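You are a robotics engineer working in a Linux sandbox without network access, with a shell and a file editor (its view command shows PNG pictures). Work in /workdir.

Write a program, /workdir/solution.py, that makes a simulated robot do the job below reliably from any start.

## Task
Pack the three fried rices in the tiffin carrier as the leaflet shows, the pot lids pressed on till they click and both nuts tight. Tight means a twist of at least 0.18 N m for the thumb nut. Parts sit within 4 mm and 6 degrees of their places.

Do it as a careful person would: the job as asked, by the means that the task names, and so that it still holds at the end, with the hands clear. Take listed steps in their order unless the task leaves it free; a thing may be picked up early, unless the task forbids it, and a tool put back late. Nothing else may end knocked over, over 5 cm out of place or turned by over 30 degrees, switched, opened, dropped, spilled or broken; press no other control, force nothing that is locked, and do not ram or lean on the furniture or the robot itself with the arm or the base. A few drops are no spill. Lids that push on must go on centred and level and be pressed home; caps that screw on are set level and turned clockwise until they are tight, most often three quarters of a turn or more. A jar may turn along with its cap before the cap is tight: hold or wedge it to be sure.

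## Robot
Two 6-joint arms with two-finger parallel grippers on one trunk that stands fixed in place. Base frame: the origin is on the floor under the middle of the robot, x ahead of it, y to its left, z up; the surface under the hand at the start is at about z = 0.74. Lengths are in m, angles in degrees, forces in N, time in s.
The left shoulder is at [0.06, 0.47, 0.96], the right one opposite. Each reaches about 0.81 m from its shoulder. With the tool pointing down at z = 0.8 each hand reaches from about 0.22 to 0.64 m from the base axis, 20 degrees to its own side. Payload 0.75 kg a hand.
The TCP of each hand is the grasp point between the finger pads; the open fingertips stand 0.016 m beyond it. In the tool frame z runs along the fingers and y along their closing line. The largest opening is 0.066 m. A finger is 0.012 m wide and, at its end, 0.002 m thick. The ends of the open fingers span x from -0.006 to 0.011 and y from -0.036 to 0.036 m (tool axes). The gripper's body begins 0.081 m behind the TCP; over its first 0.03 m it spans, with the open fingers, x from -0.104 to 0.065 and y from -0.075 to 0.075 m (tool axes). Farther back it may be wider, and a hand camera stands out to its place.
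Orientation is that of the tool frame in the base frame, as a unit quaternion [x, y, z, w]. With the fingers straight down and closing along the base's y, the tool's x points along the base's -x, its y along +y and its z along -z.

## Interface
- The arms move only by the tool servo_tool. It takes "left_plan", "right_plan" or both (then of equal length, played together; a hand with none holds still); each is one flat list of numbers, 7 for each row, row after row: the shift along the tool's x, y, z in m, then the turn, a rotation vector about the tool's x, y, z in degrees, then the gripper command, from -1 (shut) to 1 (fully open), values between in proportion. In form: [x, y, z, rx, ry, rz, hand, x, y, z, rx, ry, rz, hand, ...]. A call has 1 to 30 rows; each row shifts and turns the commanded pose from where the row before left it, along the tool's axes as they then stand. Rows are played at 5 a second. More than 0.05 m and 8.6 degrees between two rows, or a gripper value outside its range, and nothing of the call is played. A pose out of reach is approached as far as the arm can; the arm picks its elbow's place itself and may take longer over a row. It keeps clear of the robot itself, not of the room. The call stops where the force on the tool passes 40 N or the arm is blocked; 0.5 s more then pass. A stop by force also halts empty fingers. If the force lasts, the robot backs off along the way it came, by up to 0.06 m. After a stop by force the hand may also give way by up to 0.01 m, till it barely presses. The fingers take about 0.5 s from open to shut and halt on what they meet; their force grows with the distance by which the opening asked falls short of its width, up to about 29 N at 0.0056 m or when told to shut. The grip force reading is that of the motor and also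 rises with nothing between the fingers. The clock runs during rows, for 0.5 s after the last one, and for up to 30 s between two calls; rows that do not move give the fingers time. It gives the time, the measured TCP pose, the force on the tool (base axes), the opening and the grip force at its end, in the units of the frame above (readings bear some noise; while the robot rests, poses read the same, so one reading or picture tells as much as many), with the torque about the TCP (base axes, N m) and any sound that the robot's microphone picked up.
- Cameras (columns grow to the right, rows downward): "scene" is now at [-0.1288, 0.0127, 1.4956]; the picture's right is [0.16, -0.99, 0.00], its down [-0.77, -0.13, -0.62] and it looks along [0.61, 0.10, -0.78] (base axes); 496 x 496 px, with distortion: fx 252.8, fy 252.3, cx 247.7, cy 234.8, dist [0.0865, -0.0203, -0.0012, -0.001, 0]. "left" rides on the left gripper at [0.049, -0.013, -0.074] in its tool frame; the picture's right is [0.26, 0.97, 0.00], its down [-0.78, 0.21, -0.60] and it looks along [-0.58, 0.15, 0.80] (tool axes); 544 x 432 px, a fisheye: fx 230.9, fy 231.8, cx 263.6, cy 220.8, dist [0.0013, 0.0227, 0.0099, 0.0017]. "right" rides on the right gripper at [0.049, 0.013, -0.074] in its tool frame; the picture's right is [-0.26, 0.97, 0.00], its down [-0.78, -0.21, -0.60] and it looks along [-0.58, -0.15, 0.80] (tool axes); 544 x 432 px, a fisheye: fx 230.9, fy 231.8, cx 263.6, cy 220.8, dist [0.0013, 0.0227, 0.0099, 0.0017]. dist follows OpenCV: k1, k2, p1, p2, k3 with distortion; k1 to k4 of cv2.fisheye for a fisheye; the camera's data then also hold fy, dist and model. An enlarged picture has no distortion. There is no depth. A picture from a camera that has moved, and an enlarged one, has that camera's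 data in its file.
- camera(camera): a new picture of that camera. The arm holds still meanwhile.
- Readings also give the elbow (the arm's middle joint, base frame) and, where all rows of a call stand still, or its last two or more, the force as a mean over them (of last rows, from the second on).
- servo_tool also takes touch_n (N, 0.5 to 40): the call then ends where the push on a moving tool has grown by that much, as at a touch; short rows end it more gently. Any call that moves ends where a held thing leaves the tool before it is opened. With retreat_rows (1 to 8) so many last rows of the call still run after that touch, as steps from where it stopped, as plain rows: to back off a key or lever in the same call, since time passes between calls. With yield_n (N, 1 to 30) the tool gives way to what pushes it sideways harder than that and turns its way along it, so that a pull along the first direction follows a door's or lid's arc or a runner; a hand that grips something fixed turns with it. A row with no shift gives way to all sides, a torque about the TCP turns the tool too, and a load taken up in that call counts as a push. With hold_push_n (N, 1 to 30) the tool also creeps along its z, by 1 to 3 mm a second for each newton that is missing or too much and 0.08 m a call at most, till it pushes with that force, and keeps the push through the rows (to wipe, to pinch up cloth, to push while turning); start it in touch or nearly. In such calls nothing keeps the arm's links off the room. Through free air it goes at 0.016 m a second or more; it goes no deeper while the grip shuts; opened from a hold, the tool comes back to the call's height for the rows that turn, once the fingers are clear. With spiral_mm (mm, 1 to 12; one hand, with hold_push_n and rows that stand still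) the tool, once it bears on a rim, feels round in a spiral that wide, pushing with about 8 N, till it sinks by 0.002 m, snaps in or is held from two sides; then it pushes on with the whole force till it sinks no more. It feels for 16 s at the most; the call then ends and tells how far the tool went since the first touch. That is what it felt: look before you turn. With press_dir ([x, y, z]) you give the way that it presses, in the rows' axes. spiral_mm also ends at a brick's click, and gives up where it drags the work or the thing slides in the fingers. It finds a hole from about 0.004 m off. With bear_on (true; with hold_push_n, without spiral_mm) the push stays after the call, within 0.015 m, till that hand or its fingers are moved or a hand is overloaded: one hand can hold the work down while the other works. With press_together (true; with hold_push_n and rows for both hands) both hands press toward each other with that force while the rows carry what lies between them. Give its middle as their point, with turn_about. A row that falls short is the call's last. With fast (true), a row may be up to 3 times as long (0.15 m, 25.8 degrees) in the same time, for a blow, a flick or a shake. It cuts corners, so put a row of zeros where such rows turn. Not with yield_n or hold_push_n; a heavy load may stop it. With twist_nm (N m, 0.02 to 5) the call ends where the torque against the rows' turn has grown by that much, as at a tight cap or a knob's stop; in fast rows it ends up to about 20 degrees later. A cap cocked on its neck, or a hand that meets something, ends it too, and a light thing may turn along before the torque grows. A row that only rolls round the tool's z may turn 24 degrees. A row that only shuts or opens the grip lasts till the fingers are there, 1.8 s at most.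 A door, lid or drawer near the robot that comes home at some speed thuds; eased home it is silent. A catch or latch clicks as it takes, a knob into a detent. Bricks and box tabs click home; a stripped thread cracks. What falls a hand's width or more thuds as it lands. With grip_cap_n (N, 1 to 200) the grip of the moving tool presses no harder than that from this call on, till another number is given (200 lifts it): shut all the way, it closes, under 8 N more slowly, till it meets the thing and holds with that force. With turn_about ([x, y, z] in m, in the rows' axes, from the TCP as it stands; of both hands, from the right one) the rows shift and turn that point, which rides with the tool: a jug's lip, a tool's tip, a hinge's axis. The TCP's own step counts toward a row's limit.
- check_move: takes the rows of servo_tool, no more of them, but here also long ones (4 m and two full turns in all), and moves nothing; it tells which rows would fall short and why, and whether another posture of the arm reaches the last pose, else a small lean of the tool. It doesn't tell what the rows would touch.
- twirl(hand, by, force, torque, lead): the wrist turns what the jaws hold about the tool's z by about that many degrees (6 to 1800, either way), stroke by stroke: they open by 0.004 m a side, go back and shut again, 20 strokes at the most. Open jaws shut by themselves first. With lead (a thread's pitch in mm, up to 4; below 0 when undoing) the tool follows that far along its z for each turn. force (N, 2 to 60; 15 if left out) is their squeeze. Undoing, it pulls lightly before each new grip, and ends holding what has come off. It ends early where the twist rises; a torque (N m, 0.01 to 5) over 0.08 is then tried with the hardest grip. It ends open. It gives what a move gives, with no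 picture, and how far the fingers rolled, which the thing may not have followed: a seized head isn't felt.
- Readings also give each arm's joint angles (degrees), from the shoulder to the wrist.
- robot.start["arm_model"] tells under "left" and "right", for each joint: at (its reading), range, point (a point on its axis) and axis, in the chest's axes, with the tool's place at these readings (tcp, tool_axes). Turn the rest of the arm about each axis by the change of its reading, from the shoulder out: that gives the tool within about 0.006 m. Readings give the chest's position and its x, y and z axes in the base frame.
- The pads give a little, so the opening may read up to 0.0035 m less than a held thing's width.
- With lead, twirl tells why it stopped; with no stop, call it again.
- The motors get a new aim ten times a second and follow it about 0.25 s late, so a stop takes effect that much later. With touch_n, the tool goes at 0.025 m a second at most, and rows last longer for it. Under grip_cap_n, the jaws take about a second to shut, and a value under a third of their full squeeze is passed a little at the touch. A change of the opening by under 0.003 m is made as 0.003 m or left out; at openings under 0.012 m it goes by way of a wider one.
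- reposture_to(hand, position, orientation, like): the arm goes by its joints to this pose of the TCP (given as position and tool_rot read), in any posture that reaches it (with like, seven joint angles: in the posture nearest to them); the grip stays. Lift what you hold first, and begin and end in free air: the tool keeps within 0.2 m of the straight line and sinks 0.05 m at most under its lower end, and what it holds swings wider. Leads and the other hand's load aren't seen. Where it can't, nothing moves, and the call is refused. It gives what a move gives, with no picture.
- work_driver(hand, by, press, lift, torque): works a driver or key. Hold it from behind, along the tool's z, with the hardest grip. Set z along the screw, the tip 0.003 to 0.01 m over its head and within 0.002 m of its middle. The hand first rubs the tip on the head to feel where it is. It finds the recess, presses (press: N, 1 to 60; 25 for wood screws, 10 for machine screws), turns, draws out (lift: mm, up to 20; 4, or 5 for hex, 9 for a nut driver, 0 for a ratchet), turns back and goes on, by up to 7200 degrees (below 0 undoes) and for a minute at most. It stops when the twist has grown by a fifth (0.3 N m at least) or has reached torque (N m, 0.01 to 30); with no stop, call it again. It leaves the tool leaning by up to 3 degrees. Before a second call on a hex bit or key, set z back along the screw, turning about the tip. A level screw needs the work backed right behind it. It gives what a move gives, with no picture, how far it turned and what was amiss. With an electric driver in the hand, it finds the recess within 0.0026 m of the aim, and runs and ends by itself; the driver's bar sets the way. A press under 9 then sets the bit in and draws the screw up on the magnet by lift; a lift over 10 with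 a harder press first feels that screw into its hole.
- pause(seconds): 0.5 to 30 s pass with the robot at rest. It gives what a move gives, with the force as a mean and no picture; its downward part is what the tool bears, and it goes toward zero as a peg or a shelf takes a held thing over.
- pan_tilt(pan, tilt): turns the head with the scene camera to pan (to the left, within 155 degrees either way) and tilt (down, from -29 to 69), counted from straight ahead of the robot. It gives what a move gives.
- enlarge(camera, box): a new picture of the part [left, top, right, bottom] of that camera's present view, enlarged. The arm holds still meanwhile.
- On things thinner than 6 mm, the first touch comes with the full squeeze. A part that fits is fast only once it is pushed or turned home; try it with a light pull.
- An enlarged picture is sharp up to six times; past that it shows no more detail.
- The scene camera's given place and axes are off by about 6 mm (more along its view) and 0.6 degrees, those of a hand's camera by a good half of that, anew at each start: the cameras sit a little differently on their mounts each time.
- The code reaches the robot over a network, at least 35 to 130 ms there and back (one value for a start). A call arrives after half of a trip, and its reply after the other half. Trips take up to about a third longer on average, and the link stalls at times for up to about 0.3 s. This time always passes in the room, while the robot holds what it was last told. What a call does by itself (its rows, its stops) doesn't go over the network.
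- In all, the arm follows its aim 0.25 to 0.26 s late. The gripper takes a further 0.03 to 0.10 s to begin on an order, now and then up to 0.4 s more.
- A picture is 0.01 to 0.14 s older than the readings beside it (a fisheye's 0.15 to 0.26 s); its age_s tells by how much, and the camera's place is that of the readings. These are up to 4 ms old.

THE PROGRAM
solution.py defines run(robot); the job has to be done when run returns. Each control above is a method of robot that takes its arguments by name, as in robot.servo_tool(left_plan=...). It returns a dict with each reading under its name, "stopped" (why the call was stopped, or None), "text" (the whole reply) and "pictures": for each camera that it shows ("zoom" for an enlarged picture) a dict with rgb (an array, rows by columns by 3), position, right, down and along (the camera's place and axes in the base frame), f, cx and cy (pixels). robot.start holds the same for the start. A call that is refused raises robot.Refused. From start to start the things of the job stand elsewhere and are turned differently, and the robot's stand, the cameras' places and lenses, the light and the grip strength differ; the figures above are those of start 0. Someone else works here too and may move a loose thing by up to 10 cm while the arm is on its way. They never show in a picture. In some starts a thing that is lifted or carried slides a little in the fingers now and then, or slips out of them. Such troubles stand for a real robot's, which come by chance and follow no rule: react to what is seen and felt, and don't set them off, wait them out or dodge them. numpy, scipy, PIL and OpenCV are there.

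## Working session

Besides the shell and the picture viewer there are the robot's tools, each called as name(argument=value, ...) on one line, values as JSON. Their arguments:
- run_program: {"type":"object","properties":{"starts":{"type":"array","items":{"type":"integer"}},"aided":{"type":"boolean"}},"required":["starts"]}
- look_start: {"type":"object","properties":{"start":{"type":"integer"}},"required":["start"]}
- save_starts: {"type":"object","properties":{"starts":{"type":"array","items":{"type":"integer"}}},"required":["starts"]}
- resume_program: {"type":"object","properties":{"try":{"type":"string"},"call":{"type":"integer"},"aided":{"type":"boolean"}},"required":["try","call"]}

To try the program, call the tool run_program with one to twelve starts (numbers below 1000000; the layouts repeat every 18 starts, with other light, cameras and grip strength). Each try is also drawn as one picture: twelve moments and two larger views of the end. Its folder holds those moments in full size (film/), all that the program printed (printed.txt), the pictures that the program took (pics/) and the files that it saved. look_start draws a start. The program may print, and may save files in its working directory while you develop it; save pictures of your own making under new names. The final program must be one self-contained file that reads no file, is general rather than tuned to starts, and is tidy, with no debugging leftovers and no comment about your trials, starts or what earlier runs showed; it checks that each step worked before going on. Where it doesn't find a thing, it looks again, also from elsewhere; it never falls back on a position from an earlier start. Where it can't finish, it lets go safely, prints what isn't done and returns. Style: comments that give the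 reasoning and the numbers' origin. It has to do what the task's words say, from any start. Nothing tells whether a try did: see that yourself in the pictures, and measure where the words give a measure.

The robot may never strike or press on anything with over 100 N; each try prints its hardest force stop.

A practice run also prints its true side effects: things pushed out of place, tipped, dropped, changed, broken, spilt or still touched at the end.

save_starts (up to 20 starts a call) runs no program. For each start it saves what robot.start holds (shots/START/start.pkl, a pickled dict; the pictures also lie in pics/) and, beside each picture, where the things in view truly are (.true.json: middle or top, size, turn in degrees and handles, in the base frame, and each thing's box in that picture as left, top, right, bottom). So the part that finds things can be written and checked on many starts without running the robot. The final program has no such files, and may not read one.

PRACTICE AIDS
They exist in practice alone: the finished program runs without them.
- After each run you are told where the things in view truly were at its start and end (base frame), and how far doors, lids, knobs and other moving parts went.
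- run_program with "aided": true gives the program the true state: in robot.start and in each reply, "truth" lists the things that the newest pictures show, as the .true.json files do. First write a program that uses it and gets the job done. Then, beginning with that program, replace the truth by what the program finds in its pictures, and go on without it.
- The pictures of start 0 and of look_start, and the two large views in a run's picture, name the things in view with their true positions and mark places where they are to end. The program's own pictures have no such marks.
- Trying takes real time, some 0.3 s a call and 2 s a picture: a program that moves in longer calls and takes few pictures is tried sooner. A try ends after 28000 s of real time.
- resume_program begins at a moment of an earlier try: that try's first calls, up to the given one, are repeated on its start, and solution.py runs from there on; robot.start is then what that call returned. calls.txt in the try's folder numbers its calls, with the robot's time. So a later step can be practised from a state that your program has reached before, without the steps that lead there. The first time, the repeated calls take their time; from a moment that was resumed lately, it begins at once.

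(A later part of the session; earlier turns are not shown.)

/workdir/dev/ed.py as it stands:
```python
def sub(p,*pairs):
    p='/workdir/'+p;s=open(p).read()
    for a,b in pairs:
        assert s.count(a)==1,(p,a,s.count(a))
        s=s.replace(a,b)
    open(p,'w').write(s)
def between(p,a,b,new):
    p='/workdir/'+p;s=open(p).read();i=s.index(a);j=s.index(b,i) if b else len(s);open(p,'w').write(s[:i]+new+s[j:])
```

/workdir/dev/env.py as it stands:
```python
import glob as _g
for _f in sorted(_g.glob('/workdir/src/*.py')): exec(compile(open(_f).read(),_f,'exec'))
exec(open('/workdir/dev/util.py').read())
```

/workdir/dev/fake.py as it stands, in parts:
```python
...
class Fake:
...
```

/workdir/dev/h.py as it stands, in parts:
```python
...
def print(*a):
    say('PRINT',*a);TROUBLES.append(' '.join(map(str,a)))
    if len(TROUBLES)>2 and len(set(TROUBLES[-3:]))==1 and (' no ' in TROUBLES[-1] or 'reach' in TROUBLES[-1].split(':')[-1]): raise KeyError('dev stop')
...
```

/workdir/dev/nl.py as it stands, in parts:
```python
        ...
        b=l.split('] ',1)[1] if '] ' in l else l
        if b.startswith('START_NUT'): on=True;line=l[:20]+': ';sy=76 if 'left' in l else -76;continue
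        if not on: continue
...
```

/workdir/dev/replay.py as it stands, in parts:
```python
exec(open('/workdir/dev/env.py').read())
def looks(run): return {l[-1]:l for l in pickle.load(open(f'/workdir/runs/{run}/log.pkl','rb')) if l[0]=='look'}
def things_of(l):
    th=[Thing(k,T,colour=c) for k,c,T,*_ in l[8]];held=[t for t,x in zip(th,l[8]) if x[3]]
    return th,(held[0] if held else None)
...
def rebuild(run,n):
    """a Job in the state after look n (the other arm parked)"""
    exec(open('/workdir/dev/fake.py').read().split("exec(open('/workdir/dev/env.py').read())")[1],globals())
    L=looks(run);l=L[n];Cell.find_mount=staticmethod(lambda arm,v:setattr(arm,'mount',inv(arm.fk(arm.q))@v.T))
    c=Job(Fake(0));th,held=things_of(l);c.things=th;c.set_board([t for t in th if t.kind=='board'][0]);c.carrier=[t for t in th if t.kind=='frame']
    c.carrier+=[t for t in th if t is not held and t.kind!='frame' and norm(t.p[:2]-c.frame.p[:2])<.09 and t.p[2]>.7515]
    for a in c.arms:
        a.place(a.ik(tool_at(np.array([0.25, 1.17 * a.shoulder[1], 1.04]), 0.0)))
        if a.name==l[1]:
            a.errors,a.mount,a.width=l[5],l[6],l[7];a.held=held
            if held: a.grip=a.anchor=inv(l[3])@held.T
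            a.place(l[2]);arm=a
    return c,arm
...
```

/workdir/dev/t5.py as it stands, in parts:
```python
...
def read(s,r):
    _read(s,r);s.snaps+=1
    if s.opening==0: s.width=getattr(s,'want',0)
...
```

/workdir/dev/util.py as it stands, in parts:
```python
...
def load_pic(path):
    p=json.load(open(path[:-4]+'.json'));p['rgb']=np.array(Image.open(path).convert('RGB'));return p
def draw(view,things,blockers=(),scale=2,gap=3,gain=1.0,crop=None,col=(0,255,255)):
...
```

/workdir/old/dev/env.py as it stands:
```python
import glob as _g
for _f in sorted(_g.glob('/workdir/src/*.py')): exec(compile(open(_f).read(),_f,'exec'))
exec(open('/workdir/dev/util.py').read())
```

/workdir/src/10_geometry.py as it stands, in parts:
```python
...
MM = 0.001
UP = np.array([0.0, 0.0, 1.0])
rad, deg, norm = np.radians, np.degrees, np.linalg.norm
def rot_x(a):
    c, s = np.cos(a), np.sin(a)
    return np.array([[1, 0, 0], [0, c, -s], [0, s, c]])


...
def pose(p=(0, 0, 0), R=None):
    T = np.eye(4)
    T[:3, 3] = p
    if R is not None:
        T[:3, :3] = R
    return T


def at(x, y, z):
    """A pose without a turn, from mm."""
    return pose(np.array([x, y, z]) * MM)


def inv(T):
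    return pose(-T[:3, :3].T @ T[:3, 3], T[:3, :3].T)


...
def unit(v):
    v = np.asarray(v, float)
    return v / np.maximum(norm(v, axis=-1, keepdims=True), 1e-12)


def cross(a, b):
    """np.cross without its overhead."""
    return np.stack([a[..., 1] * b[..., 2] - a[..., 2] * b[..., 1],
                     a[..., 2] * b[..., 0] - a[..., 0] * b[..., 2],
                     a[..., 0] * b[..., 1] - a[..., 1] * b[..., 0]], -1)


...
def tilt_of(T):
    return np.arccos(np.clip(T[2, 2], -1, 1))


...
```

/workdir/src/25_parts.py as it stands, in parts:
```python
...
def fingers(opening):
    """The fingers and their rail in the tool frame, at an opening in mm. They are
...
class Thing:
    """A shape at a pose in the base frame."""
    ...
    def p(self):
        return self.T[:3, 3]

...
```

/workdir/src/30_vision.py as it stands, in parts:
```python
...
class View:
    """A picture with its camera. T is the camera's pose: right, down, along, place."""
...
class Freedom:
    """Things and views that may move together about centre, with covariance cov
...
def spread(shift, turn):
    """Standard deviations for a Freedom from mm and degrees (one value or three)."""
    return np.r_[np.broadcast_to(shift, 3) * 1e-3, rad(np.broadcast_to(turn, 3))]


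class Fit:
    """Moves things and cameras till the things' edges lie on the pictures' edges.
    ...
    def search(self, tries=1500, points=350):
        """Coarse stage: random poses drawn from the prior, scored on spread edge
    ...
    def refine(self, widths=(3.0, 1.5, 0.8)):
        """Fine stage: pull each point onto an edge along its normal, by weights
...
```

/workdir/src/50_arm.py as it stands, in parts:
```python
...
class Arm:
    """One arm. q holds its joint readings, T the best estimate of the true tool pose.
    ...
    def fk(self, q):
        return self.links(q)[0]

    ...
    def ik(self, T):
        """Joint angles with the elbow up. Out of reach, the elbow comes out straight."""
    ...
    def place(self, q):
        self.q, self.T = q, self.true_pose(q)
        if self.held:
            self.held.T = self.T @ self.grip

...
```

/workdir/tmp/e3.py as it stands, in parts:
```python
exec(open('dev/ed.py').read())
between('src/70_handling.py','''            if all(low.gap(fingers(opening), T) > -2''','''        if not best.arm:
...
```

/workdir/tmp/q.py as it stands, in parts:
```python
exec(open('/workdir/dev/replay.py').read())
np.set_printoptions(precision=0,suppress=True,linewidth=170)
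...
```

View /workdir/tmp/a.png

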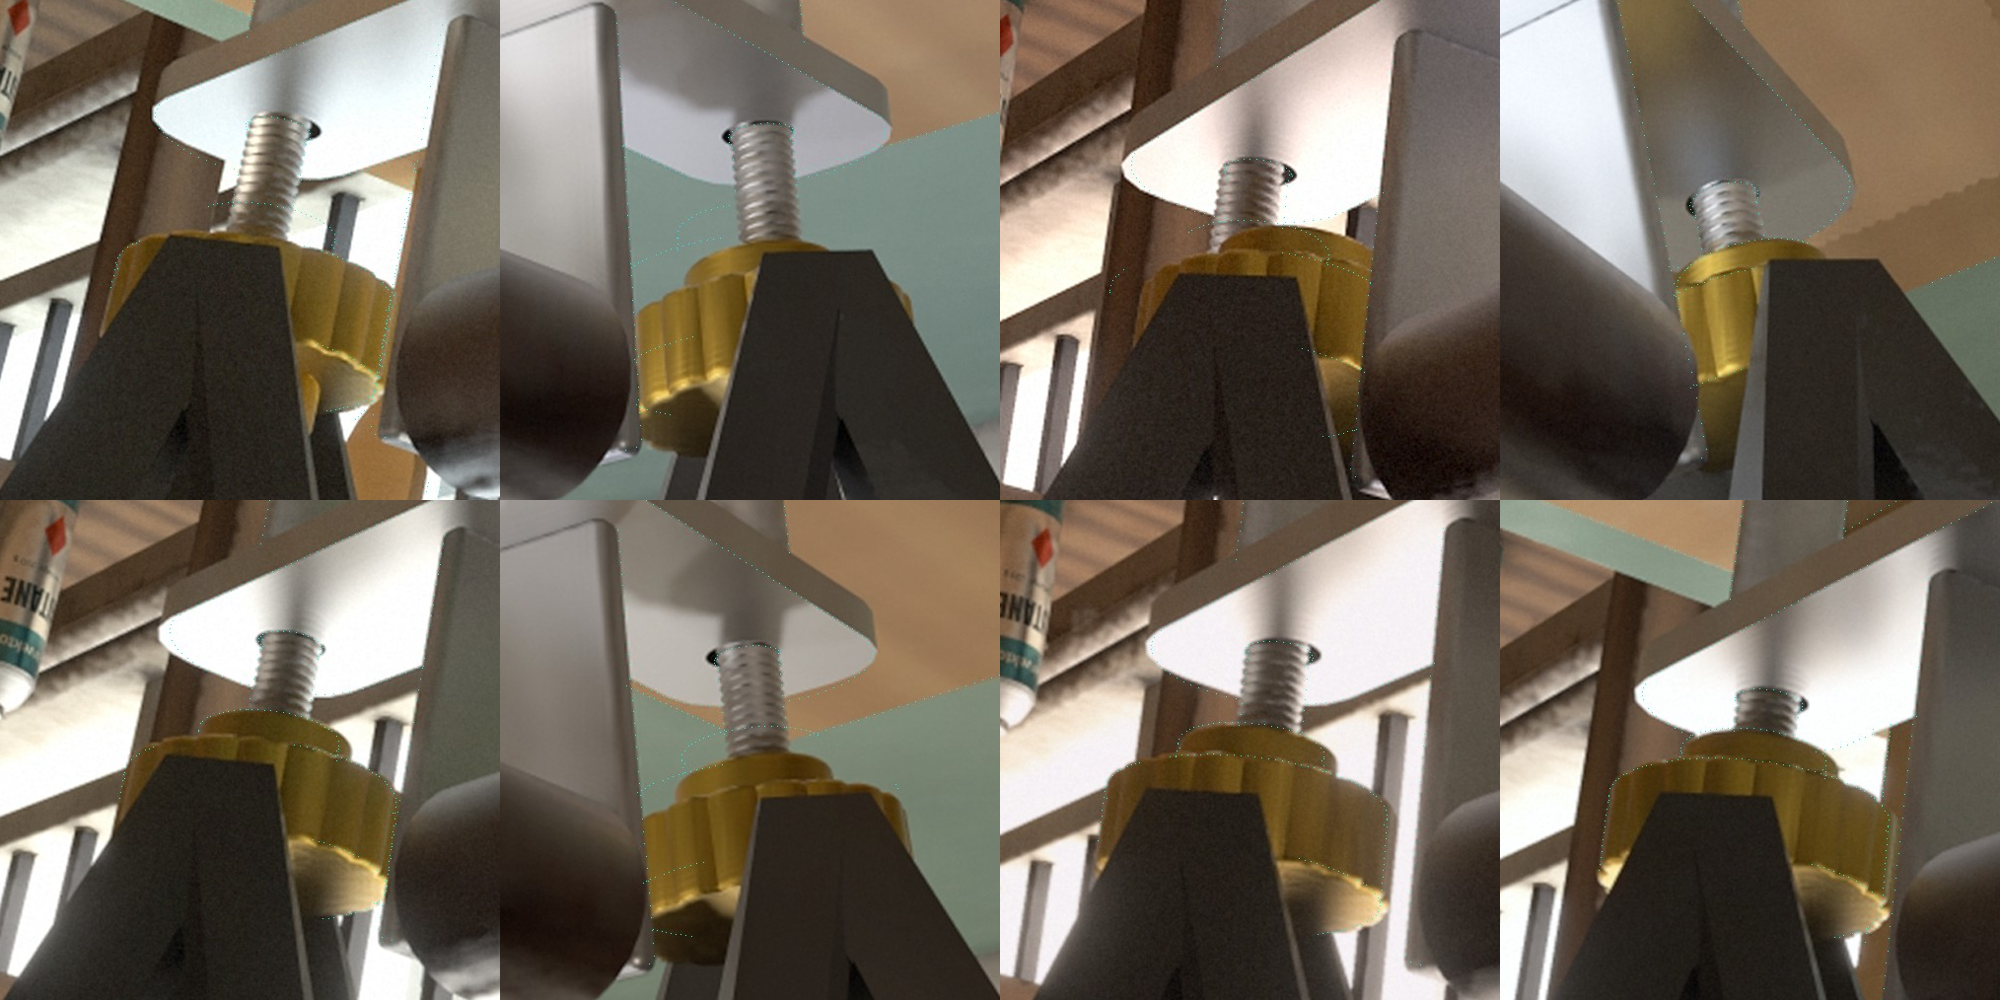

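```bash
cd /workdir; ls runs/017_start77/pics | sed -n 500,506p; sed -n 400,404p runs/017_start77/calls.txt; cat dev/util.py | head -30; cat runs/017_start77/pics/$(ls runs/017_start77/pics | grep zoom.json | tail -1) | tr -d ' \n'; echo; sed -n 1,135p src/20_shapes.py | grep -n 'def ' ; sed -n 40,60p src/25_parts.py; sed -n 40,104p src/10_geometry.py | grep -A1 'def '
```

```text
686_zoom.png
687_zoom.json
687_zoom.png
688_zoom.json
688_zoom.png
689_zoom.json
689_zoom.png
400 844.1 s servo_tool
401 844.2 s camera
402 844.3 s enlarge
403 844.4 s camera
404 844.5 s enlarge
import glob,json,pickle,time,sys,os
from PIL import Image
def load_pic(path):
    p=json.load(open(path[:-4]+'.json'));p['rgb']=np.array(Image.open(path).convert('RGB'));return p
def draw(view,things,blockers=(),scale=2,gap=3,gain=1.0,crop=None,col=(0,255,255)):
    f=Fit([view],things,[],blockers);f.pick(gap)
    im=cv2.resize(np.clip(view.rgb*float(gain),0,255).astype(np.uint8),None,fx=scale,fy=scale,interpolation=cv2.INTER_CUBIC)
    for v,o,uv,n,J in f.linearise():
        for u in ((uv+.5)*scale).astype(int):
            if 0<=u[1]<im.shape[0] and 0<=u[0]<im.shape[1]: im[u[1]-(scale>2):u[1]+1,u[0]-(scale>2):u[0]+1]=col
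    if crop is not None:
        c=(np.array(crop)*scale).astype(int);im=im[max(c[1],0):c[3],max(c[0],0):c[2]]
    return im
def sheet(ims,out,cols=2):
    h=max(i.shape[0] for i in ims);w=max(i.shape[1] for i in ims);M=np.zeros((h*((len(ims)+cols-1)//cols),w*cols,3),np.uint8)
    for k,i in enumerate(ims): M[k//cols*h:k//cols*h+i.shape[0],k%cols*w:k%cols*w+i.shape[1]]=i
    Image.fromarray(M).save(out)
np.set_printoptions(precision=4,suppress=True,linewidth=170)
KIND={'tier':'tier','pot':'pot','pot lid':'cap','carrier lid':'lid','carrier handle':'handle','thumb nut':'nut','chopstick':'stick','paddle':'paddle'}
def world(truth,tilted=False):
    th=[]
    for t in truth:
        k=KIND.get(t['name']) or KIND.get(t['name'].split()[-1])
        if k and (t['tilt']<3 or tilted):
            yaw=t['yaw']+90
            th.append(Thing(k,pose([*t['centre'][:2],.749],rot_z(rad(yaw))),colour=t['name'].split()[0] if k in('tier','pot') else None))
    lid=[t for t in th if t.kind=='lid'][0].p
    B=np.array([lid[0]+.1,lid[1]+.165,.749])
    return th+[Thing('board',pose(B)),Thing('frame',pose(B+[.04,0,0]))]
{"position":[-0.1262,-0.0001,1.4977],"right":[-0.0015,-1.0,0.0],"down":[-0.7659,0.0011,-0.643],"along":[0.643,-0.001,-0.7659],"f":1204.2,"cx":295.4,"cy":220.6,"age_s":0.112}
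9:    def __init__(self, step=1.0):
14:    def _edge(self, points, tangents):
18:    def _solid(self, points):
23:    def line(self, *corners):
28:    def circle(self, r, z, at=(0, 0), arc=(0, 2 * np.pi)):
35:    def outline(self, circles, z):
44:    def sides(self, r0, z0, r1, z1, at=(0, 0)):
48:    def tube(self, r, z0, z1, at=(0, 0), bore=0.0):
54:    def cylinder(self, r, z0, z1, at=(0, 0)):
60:    def box(self, xs, ys, zs):
66:    def hull(self, corners):
70:    def edges(self, eye):
86:    def hides(self, points, eye, slack):
93:        def slab(low, high, p, d):
120:    def distance(self, p):
124:        def outside(gaps):

def make_lid():
    s = Shape()
    s.cylinder(60, 5.5, 8.8)
    s.tube(55.5, 0, 5.5)
    s.tube(35, 8.8, 11.5)
    s.cylinder(10.3, 13.6, 29.6)                        # the knob
    return s


def make_frame():
    s = Shape()
    s.circle(60.3, 7.1)
    s.circle(56.4, 7.1)
    s.outline([(0, 0, 66.3), (0, -ROD, 15.2), (90.8, -41.5, 4), (90.8, 41.5, 4), (0, ROD, 15.2)], 3.7)
    s.tube(66, 0, 3.7)
    for k in BOTH:
        at = (0, k * ROD)
        s.tube(15, 0, 3.7, at)
        s.cylinder(5, 4, 171, at)
        s.sides(2.9, 172, 2.9, 186, at)                 # the threaded tip
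def inv(T):
    return pose(-T[:3, :3].T @ T[:3, 3], T[:3, :3].T)
--
def apply(T, points):
    return np.asarray(points, float) @ T[:3, :3].T + T[:3, 3]
--
def shifted(T, shift):
    return pose(T[:3, 3] + shift, T[:3, :3])
--
def twisted(T, twist, centre=None):
    """T moved by a twist (shift, rotation vector about centre), in base axes."""
--
def twist_to(A, B):
    """The twist about A's origin that takes pose A to pose B."""
--
def unit(v):
    v = np.asarray(v, float)
--
def cross(a, b):
    """np.cross without its overhead."""
--
def yaw_of(T):
    return np.arctan2(T[1, 0] - T[0, 1], T[0, 0] + T[1, 1])
--
def tilt_of(T):
    return np.arccos(np.clip(T[2, 2], -1, 1))
--
def wrap(a, period=2 * np.pi):
    return (a + period / 2) % period - period / 2
--
def heading(a):
    return np.array([np.cos(a), np.sin(a), 0.0])
--
def raised(T, height):
    return shifted(T, UP * height)
--
def blend(A, B, step, turn=rad(6)):
    """Poses on the straight way from A to B, without A, at most step and turn apart."""
```

```bash
cd /workdir; cat > dev/n1.py <<'E'
"""dataset of nut hovers"""
exec(open('/workdir/dev/replay.py').read());exec(open('/workdir/dev/fake.py').read().split("exec(open('/workdir/dev/env.py').read())")[1])
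import re
out=[]
for st in (165,77,61,58,65,67,54,62):
    run=f'017_start{st}';L=looks(run);calls=[l.split() for l in open(f'runs/{run}/calls.txt') if l[0].isdigit()]
    quads=[int(c[0]) for i,c in enumerate(calls[:-3]) if [x[3] for x in calls[i:i+4]]==['camera','enlarge','camera','enlarge']]
    ns=[];on=False;touch=False
    for l in open(f'runs/{run}/log.txt'):
        b=l.split('] ',1)[-1]
        if b.startswith('START_NUT'): on=True
        if b.startswith(('PRINT','LET_GO')): on=False
        if b.startswith('   m '): touch='touch' in b
        m=re.match(r'L(\d+) ',b)
        if on and m: ns.append((int(m.group(1)),touch,float(l[1:l.index(']')])))
    tq={int(c[0]):float(c[1]) for c in calls};r=Fake(0);k=0
    for n,touch,t in ns:
        while k<len(quads) and tq[quads[k]]<t-1: k+=1
        q0=quads[k];k+=1;l=L[n]
        fs=[glob.glob(f'runs/{run}/pics/{q0+i:03d}_*.png')[0] for i in range(4)]
        other='left' if l[1]=='right' else 'right';assert other in fs[2],fs
        h=Arm(r,other);given=inv(h.fk(h.q))@View(r.start['pictures'][other]).T
        lo=[x for m,x in L.items() if m<n and x[1]==other][-1];h.errors=lo[5]
        v=View(load_pic(fs[2]));h.place(h.ik(v.T@inv(given)));v.T=h.T@lo[6]
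        th,held=things_of(l);st_=[t for t in th if t is not held]
        f=Fit([v],st_,[Freedom([v],v.T[:3,3],spread(4,1))],[Thing('hand',h.T,fingers(66)),Thing('hand',l[3],fingers(26))]).search().refine()
        out.append(dict(st=st,n=n,touch=touch,side=l[1],files=fs,T=[l[3]@l[6],v.T],hand=l[3],things=[(t.kind,t.colour,t.T,t is held) for t in th],score=f.score))
    print(st,len(ns),np.round([o['score'] for o in out if o['st']==st],2).min(),flush=True)
pickle.dump(out,open('tmp/nuts.pkl','wb'))
E
timeout 570 python dev/n1.py
```

```text
Traceback (most recent call last):
  File "/workdir/dev/n1.py", line 20, in <module>
    fs=[glob.glob(f'runs/{run}/pics/{q0+i:03d}_*.png')[0] for i in range(4)]
        ~~~~~~~~~~~~~~~~~~~~~~~~~~~~~~~~~~~~~~~~~~~~~~^^^
IndexError: list index out of range
```

```bash
cd /workdir; ls runs/017_start165/pics | grep png | sed -n '1,6p;150,160p' | tr '\n' ' '; ls runs/017_start165/pics | grep -c png; grep -cE 'camera|enlarge' runs/017_start165/calls.txt; grep -nE 'camera|enlarge' runs/017_start165/calls.txt | sed -n '1,4p;148,156p' | tr '\n' ' '
```

```text
000_left.png 000_right.png 000_scene.png 006_scene.png 007_zoom.png 008_zoom.png 460_zoom.png 463_left.png 464_zoom.png 465_right.png 466_zoom.png 470_left.png 471_zoom.png 472_right.png 473_zoom.png 477_left.png 478_zoom.png 240
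237
4:4 14.4 s camera 5:5 14.6 s enlarge 6:6 14.9 s enlarge 7:7 15.1 s enlarge 420:420 900.5 s camera 421:421 900.6 s enlarge 422:422 900.8 s camera 423:423 900.9 s enlarge 427:427 908.6 s camera 428:428 908.8 s enlarge 429:429 908.9 s camera 430:430 909.1 s enlarge 433:433 915.1 s camera 
```

```bash
cd /workdir; python - <<'E'
exec(open('dev/ed.py').read())
sub('dev/n1.py',("fs=[glob.glob(f'runs/{run}/pics/{q0+i:03d}_*.png')[0] for i in range(4)]","fs=[pic[q0+i] for i in range(4)]"),
("    ns=[];on=False;touch=False","    pic=dict(zip([int(c[0]) for c in calls if c[3] in('camera','enlarge')],sorted(glob.glob(f'runs/{run}/pics/*.png'),key=lambda f:int(os.path.basename(f).split('_')[0]))[3:]))\n    ns=[];on=False;touch=False"))
E
for s in 77 67 62; do echo $(ls runs/017_start$s/pics | grep -c png) $(grep -cE 'camera|enlarge' runs/017_start$s/calls.txt); done;  timeout 570 python dev/n1.py
```

```text
390 387
840 837
605 602
165 16 0.61
77 26 0.66
61 21 0.59Traceback (most recent call last):
  File "/workdir/dev/n1.py", line 22, in <module>
    other='left' if l[1]=='right' else 'right';assert other in fs[2],fs
                                                      ^^^^^^^^^^^^^^
AssertionError: ['runs/017_start58/pics/676_left.png', 'runs/017_start58/pics/677_zoom.png', 'runs/017_start58/pics/678_right.png', 'runs/017_start58/pics/679_zoom.png']
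```

```bash
cd /workdir; python - <<'E'
exec(open('dev/ed.py').read())
sub('dev/n1.py',("while k<len(quads) and tq[quads[k]]<t-1: k+=1","while k<len(quads) and (tq[quads[k]]<t-1 or L[n][1] not in pic[quads[k]] or L[n][1] in pic[quads[k]+2]): k+=1"),
("q0=quads[k];k+=1;l=L[n]","q0=quads[k];k+=1;l=L[n]\n        if tq[q0]>t+9: print('late',n,t,tq[q0])"))
E
timeout 570 python dev/n1.py
```

```text
165 16 0.61
77 26 0.66
61 21 0.59
58 16 0.6
65 30 0.48
67 115 0.63
54 33 0.56
62 89 0.59
```

```bash
cd /workdir; cat > dev/n2.py <<'E'
exec(open('/workdir/dev/env.py').read());np.set_printoptions(precision=1,suppress=True,linewidth=170)
D=pickle.load(open('/workdir/tmp/nuts.pkl','rb'))
FLIP=pose(UP*19.5*MM,rot_x(np.pi))
def across(view,point,shift):
    along=unit(point-view.T[:3,3]);cov=np.zeros((6,6));cov[:3,:3]=(np.eye(3)-np.outer(along,along))*(shift*MM)**2;return cov
def estimate(d,show=None):
    th=[Thing(k,T,colour=c) for k,c,T,h in d['things']];nut=[t for t,x in zip(th,d['things']) if x[3]][0]
    frame=[t for t in th if t.kind=='frame'][0];carrier=[t for t in th if t is not nut and t.kind!='board' and norm(t.p[:2]-frame.p[:2])<.09]
    seat=frame.T@at(0,76 if d['side']=='left' else -76,174.8);views=[View(load_pic(d['files'][i]),T) for i,T in zip((1,3),d['T'])]
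    T0=nut.T;old=(nut.p-seat[:3,3])/MM;rows=[];res=[]
    for k,view in enumerate(views):
        hand=Thing('hand',d['hand'],fingers(26));nut.T=T0
        ref=[frame] if k else [t for t in carrier if t.kind in('frame','handle')]
        f1=Fit([view],ref,[Freedom([view],seat[:3,3],across(view,seat[:3,3],1.5))],carrier+[nut,hand]).search(600).refine()
        if k: Fit([view],[nut,hand],[Freedom([nut,hand],nut.p,across(view,nut.p,3))],carrier).search(600).refine((3.0,))
        cov=across(view,nut.p,1.5);cov[3:,3:]=np.outer(hand.T[:3,1],hand.T[:3,1])*rad(4)**2+np.eye(3)*rad(.7)**2
        f2=Fit([view],[nut],[Freedom([nut],nut.middle,cov)],carrier+[hand]).search(800).refine()
        along=unit(nut.p-view.T[:3,3]);side=unit(cross(along,UP));up=cross(side,along);off=(nut.p-seat[:3,3])/MM
        rows+=[(side,side@off,1),(up,up@off,1 if k else .15)];res+=[f1.score,f2.score,deg(tilt_of(nut.T))]
        if show is not None: show.append(draw(view,ref+[nut],carrier+[hand],1,3))
    A=np.array([r[0]*r[2] for r in rows]);b=np.array([r[1]*r[2] for r in rows])
    return old,np.linalg.lstsq(A,b,rcond=None)[0],res
if __name__=='__main__':
  for d in D:
    if d['touch']:
        o,e,r=estimate(d)
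        if e[2]<14.5: print(d['st'],d['side'][0],d['n'],o,e,'own %.2f %.2f t%.0f help %.2f %.2f t%.0f'%tuple(r),'  <<' if e[2]<11.5 else '')
E
timeout 570 python dev/n2.py | sed 's/  */ /g'
```

```text
165 l 111 [ 0.6 -0.5 12.9] [ 1.6 -0.8 12.6] own 0.45 0.41 t2 help 0.71 0.51 t3 
165 l 119 [-1.2 -0.7 12.1] [-1. -1. 12.4] own 0.40 0.42 t1 help 0.74 0.50 t1 
165 l 120 [-1. -0.2 5.8] [0.4 1.3 7. ] own 0.35 0.39 t1 help 0.77 0.56 t1 <<
77 l 108 [ 0.1 0.1 13.4] [ 0.6 0.7 14.3] own 0.54 0.32 t2 help 0.65 0.52 t2 
77 l 114 [ 0.3 -0.9 13.3] [ 0.6 -0.1 14. ] own 0.54 0.33 t1 help 0.69 0.53 t1 
77 l 117 [ 1.8 -0.8 13.2] [ 2.3 -0.1 14.1] own 0.56 0.36 t0 help 0.66 0.57 t0 
77 l 122 [-1.3 -0.4 8.6] [-1.1 -0.1 10. ] own 0.48 0.34 t2 help 0.72 0.56 t2 <<
77 l 123 [-1.2 -0.5 6.2] [-0.9 -0.3 8.2] own 0.40 0.34 t2 help 0.86 0.56 t0 <<
77 r 151 [ 0.6 0.3 11.5] [ 0.5 0.5 13. ] own 0.42 0.38 t2 help 0.82 0.43 t1 
77 r 152 [ 0.6 0.2 10.2] [ 0.6 0.5 11.4] own 0.41 0.40 t2 help 0.87 0.45 t1 <<
61 l 114 [ 0. -0.1 13. ] [ 0.3 -0.8 14. ] own 0.43 0.36 t1 help 0.51 0.55 t1 
61 l 119 [-1.1 0.2 8.3] [-0.5 0.1 10.4] own 0.32 0.36 t1 help 0.71 0.53 t0 <<
61 l 120 [-0.6 -0.2 6.2] [-0.3 -0.1 7.8] own 0.36 0.35 t1 help 0.78 0.57 t1 <<
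61 r 143 [-0.1 -0.9 9. ] [ 0.9 -1.9 10.9] own 0.39 0.45 t2 help 0.66 0.55 t2 <<
61 r 144 [-0.6 -0.5 5.3] [ 0.7 -2.2 7.1] own 0.53 0.49 t2 help 0.84 0.53 t1 <<
58 l 111 [-0.9 0.4 9. ] [-0.7 0.5 10.7] own 0.48 0.30 t1 help 0.62 0.70 t2 <<
58 l 112 [-1. 0.2 7.8] [-0.7 -0.6 9.8] own 0.41 0.32 t1 help 0.69 0.71 t1 <<
58 r 136 [-0.6 1. 6.7] [-0.9 0.4 8.2] own 0.51 0.32 t3 help 0.84 0.54 t2 <<
58 r 137 [-0.9 1. 6.5] [-0.9 0.4 8.6] own 0.51 0.34 t2 help 0.80 0.53 t2 <<
65 l 130 [-0.1 -0.1 13.1] [ 1. -0.8 12.2] own 0.49 0.40 t2 help 0.54 0.42 t2 
65 l 133 [ 1. -0.6 13. ] [ 1.1 -1.4 13.7] own 0.47 0.37 t2 help 0.37 0.51 t2 
65 l 139 [ 1. -0.7 13.2] [ 1.7 -1.8 9.2] own 0.48 0.40 t3 help 0.47 0.50 t1 <<
65 l 146 [-1. 0.4 8.9] [ 0.2 -0.3 3.4] own 0.36 0.41 t3 help 0.51 0.53 t4 <<
65 l 147 [-1.2 0.7 8.8] [-0.7 0.2 10.4] own 0.34 0.42 t4 help 0.47 0.49 t1 <<
65 r 165 [-0. -0.1 11.5] [ 0.2 0.4 10.5] own 0.42 0.43 t2 help 0.70 0.55 t2 <<
65 r 166 [-0.4 -0. 10. ] [-0.3 0.6 9.4] own 0.45 0.45 t3 help 0.69 0.53 t3 <<
67 l 132 [ 0.1 -0.5 12.7] [ 1.3 -1.5 13.9] own 0.47 0.43 t4 help 0.74 0.50 t1 
67 l 174 [ 0.6 -0.5 5.2] [-0.2 0.1 11.1] own 0.47 0.36 t2 help 0.91 0.49 t3 <<
67 l 175 [ 1.2 -0.8 5.1] [-0.3 0. 12.1] own 0.50 0.37 t3 help 0.90 0.50 t3 
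67 r 196 [ 0.4 -0.5 11.8] [ 4.1 0.9 14.2] own 0.36 0.46 t1 help 0.62 0.71 t5 
67 r 197 [ 1. -0.5 7.4] [4.5 0.7 8.9] own 0.35 0.37 t4 help 0.66 0.81 t4 <<
67 r 212 [ 0.3 0.8 13.4] [ 1.2 0.7 11.7] own 0.55 0.41 t2 help 0.66 0.43 t1 
67 r 215 [ 1. 1.2 13.3] [ 1.6 0.9 13.4] own 0.53 0.40 t2 help 0.70 0.47 t1 
67 r 219 [ 1.6 0.7 13.3] [ 2.2 0.4 12.9] own 0.56 0.42 t2 help 0.69 0.46 t0 
67 r 222 [ 0. 0.6 13. ] [ 0.6 0.4 11.7] own 0.53 0.42 t3 help 0.65 0.49 t1 
67 r 227 [ 1. 1.8 13.3] [ 1.6 1.5 12.5] own 0.53 0.38 t2 help 0.69 0.45 t0 
67 r 233 [ 0.6 -0.6 13.2] [ 1.1 -1.1 13. ] own 0.54 0.40 t1 help 0.67 0.47 t2 
67 r 242 [ 0.1 0.5 13. ] [ 1.4 -0.3 13.8] own 0.52 0.39 t3 help 0.66 0.60 t2 
67 r 249 [ 0.9 1. 13.4] [ 2.5 1.2 13.8] own 0.52 0.36 t1 help 0.54 0.51 t4 
67 r 254 [ 0.4 0.3 13.7] [ 1.6 0.3 14.2] own 0.52 0.41 t2 help 0.56 0.53 t1 
67 r 258 [-0.8 0.6 12.8] [ 0.5 0. 13.8] own 0.43 0.40 t1 help 0.62 0.58 t1 
67 r 277 [ 0.1 0.6 13.4] [ 1.5 0.3 14.4] own 0.51 0.37 t3 help 0.69 0.51 t1 
67 r 285 [-1.3 -0.4 7.4] [ 0.2 -0.4 9.4] own 0.43 0.39 t2 help 0.74 0.47 t0 <<
67 r 286 [-1.5 -0.2 7.4] [-0.2 -0.5 9.3] own 0.45 0.39 t2 help 0.77 0.49 t1 <<
54 l 139 [-0.2 0.1 12.1] [ 0.4 -0.3 14.3] own 0.44 0.31 t0 help 0.40 0.61 t0 
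54 l 140 [-0.4 -0.1 8.1] [-0.2 -0.1 8.6] own 0.37 0.32 t0 help 0.64 0.70 t0 <<
54 r 158 [-0.5 -0.3 13.5] [ 0.3 -0.7 14.3] own 0.54 0.43 t3 help 0.56 0.44 t3 
54 r 170 [ 0.6 0.1 13.2] [ 1. 0.2 14.3] own 0.49 0.43 t2 help 0.57 0.42 t1 
54 r 178 [-1.2 -1. 10.7] [-0.7 -1. 11.3] own 0.33 0.46 t2 help 0.66 0.42 t1 <<
54 r 179 [-1. -1.2 9.5] [-0.5 -1.1 10.5] own 0.28 0.46 t2 help 0.67 0.41 t0 <<
62 l 160 [ 0.8 -2. 13. ] [ 1.3 -3. 14.4] own 0.42 0.40 t1 help 0.75 0.65 t1 
62 l 171 [ 0.2 -0.1 13.2] [ 1. -0.7 13.8] own 0.47 0.43 t1 help 0.76 0.57 t1 
62 l 175 [ 1.3 -1.2 12.7] [ 1.7 -2.4 13.3] own 0.43 0.46 t2 help 0.74 0.58 t2 
62 l 178 [ 0.7 -0.3 12.7] [ 1.8 -1.1 12.6] own 0.47 0.44 t2 help 0.73 0.49 t4 
62 l 181 [-1.1 -0. 13.4] [-0.5 -0.6 13.8] own 0.45 0.43 t1 help 0.63 0.54 t2 
62 l 188 [ 0.3 -0.2 9.6] [ 0.9 -0.2 14.2] own 0.45 0.39 t0 help 0.81 0.54 t2 
62 r 211 [ 0.7 0.9 12.6] [ 1.4 0.7 13.4] own 0.42 0.41 t0 help 0.37 0.61 t2 
62 r 214 [-0.3 0.9 12.9] [ 1. 0.9 14.4] own 0.39 0.43 t1 help 0.44 0.53 t3 
62 r 230 [ 1.5 -0.5 12.5] [ 2.2 -0.9 14.4] own 0.44 0.39 t2 help 0.38 0.58 t4 
```

```bash
cd /workdir; ls; wc -l src/*.py; ls dev; ls tries 2>/dev/null | tail -20
```

```text
dev
lay.py
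mont.py
old
pics
runs
shots
solution.py
src
start0
tmp
    10 src/00_head.py
   104 src/10_geometry.py
   135 src/20_shapes.py
   196 src/25_parts.py
   253 src/30_vision.py
   141 src/40_finding.py
   234 src/50_arm.py
   288 src/60_cell.py
   155 src/65_survey.py
   272 src/70_handling.py
   482 src/80_job.py
  2270 total
b1.py
bundle.py
d0.py
d1.py
d2.py
d3.py
dims.py
dims2.py
e3.py
e4.py
ed.py
env.py
err.py
f1.py
f2.py
f3.py
f4.py
fake.py
g1.py
h.py
h_old.py
id1.py
id2.py
id3.py
id4.py
id5.py
id6.py
id7.py
kin.py
lg.sh
mk.sh
n1.py
n2.py
names.py
nl.py
plot.py
replay.py
shapes_param.py
t1.py
t10.py
t11.py
t2.py
t3.py
t4.py
t5.py
t6.py
t7.py
t8.py
t9.py
top.py
util.py
x1.py
x2.py
x3.py
x4.py
x5.py
x6.py
```

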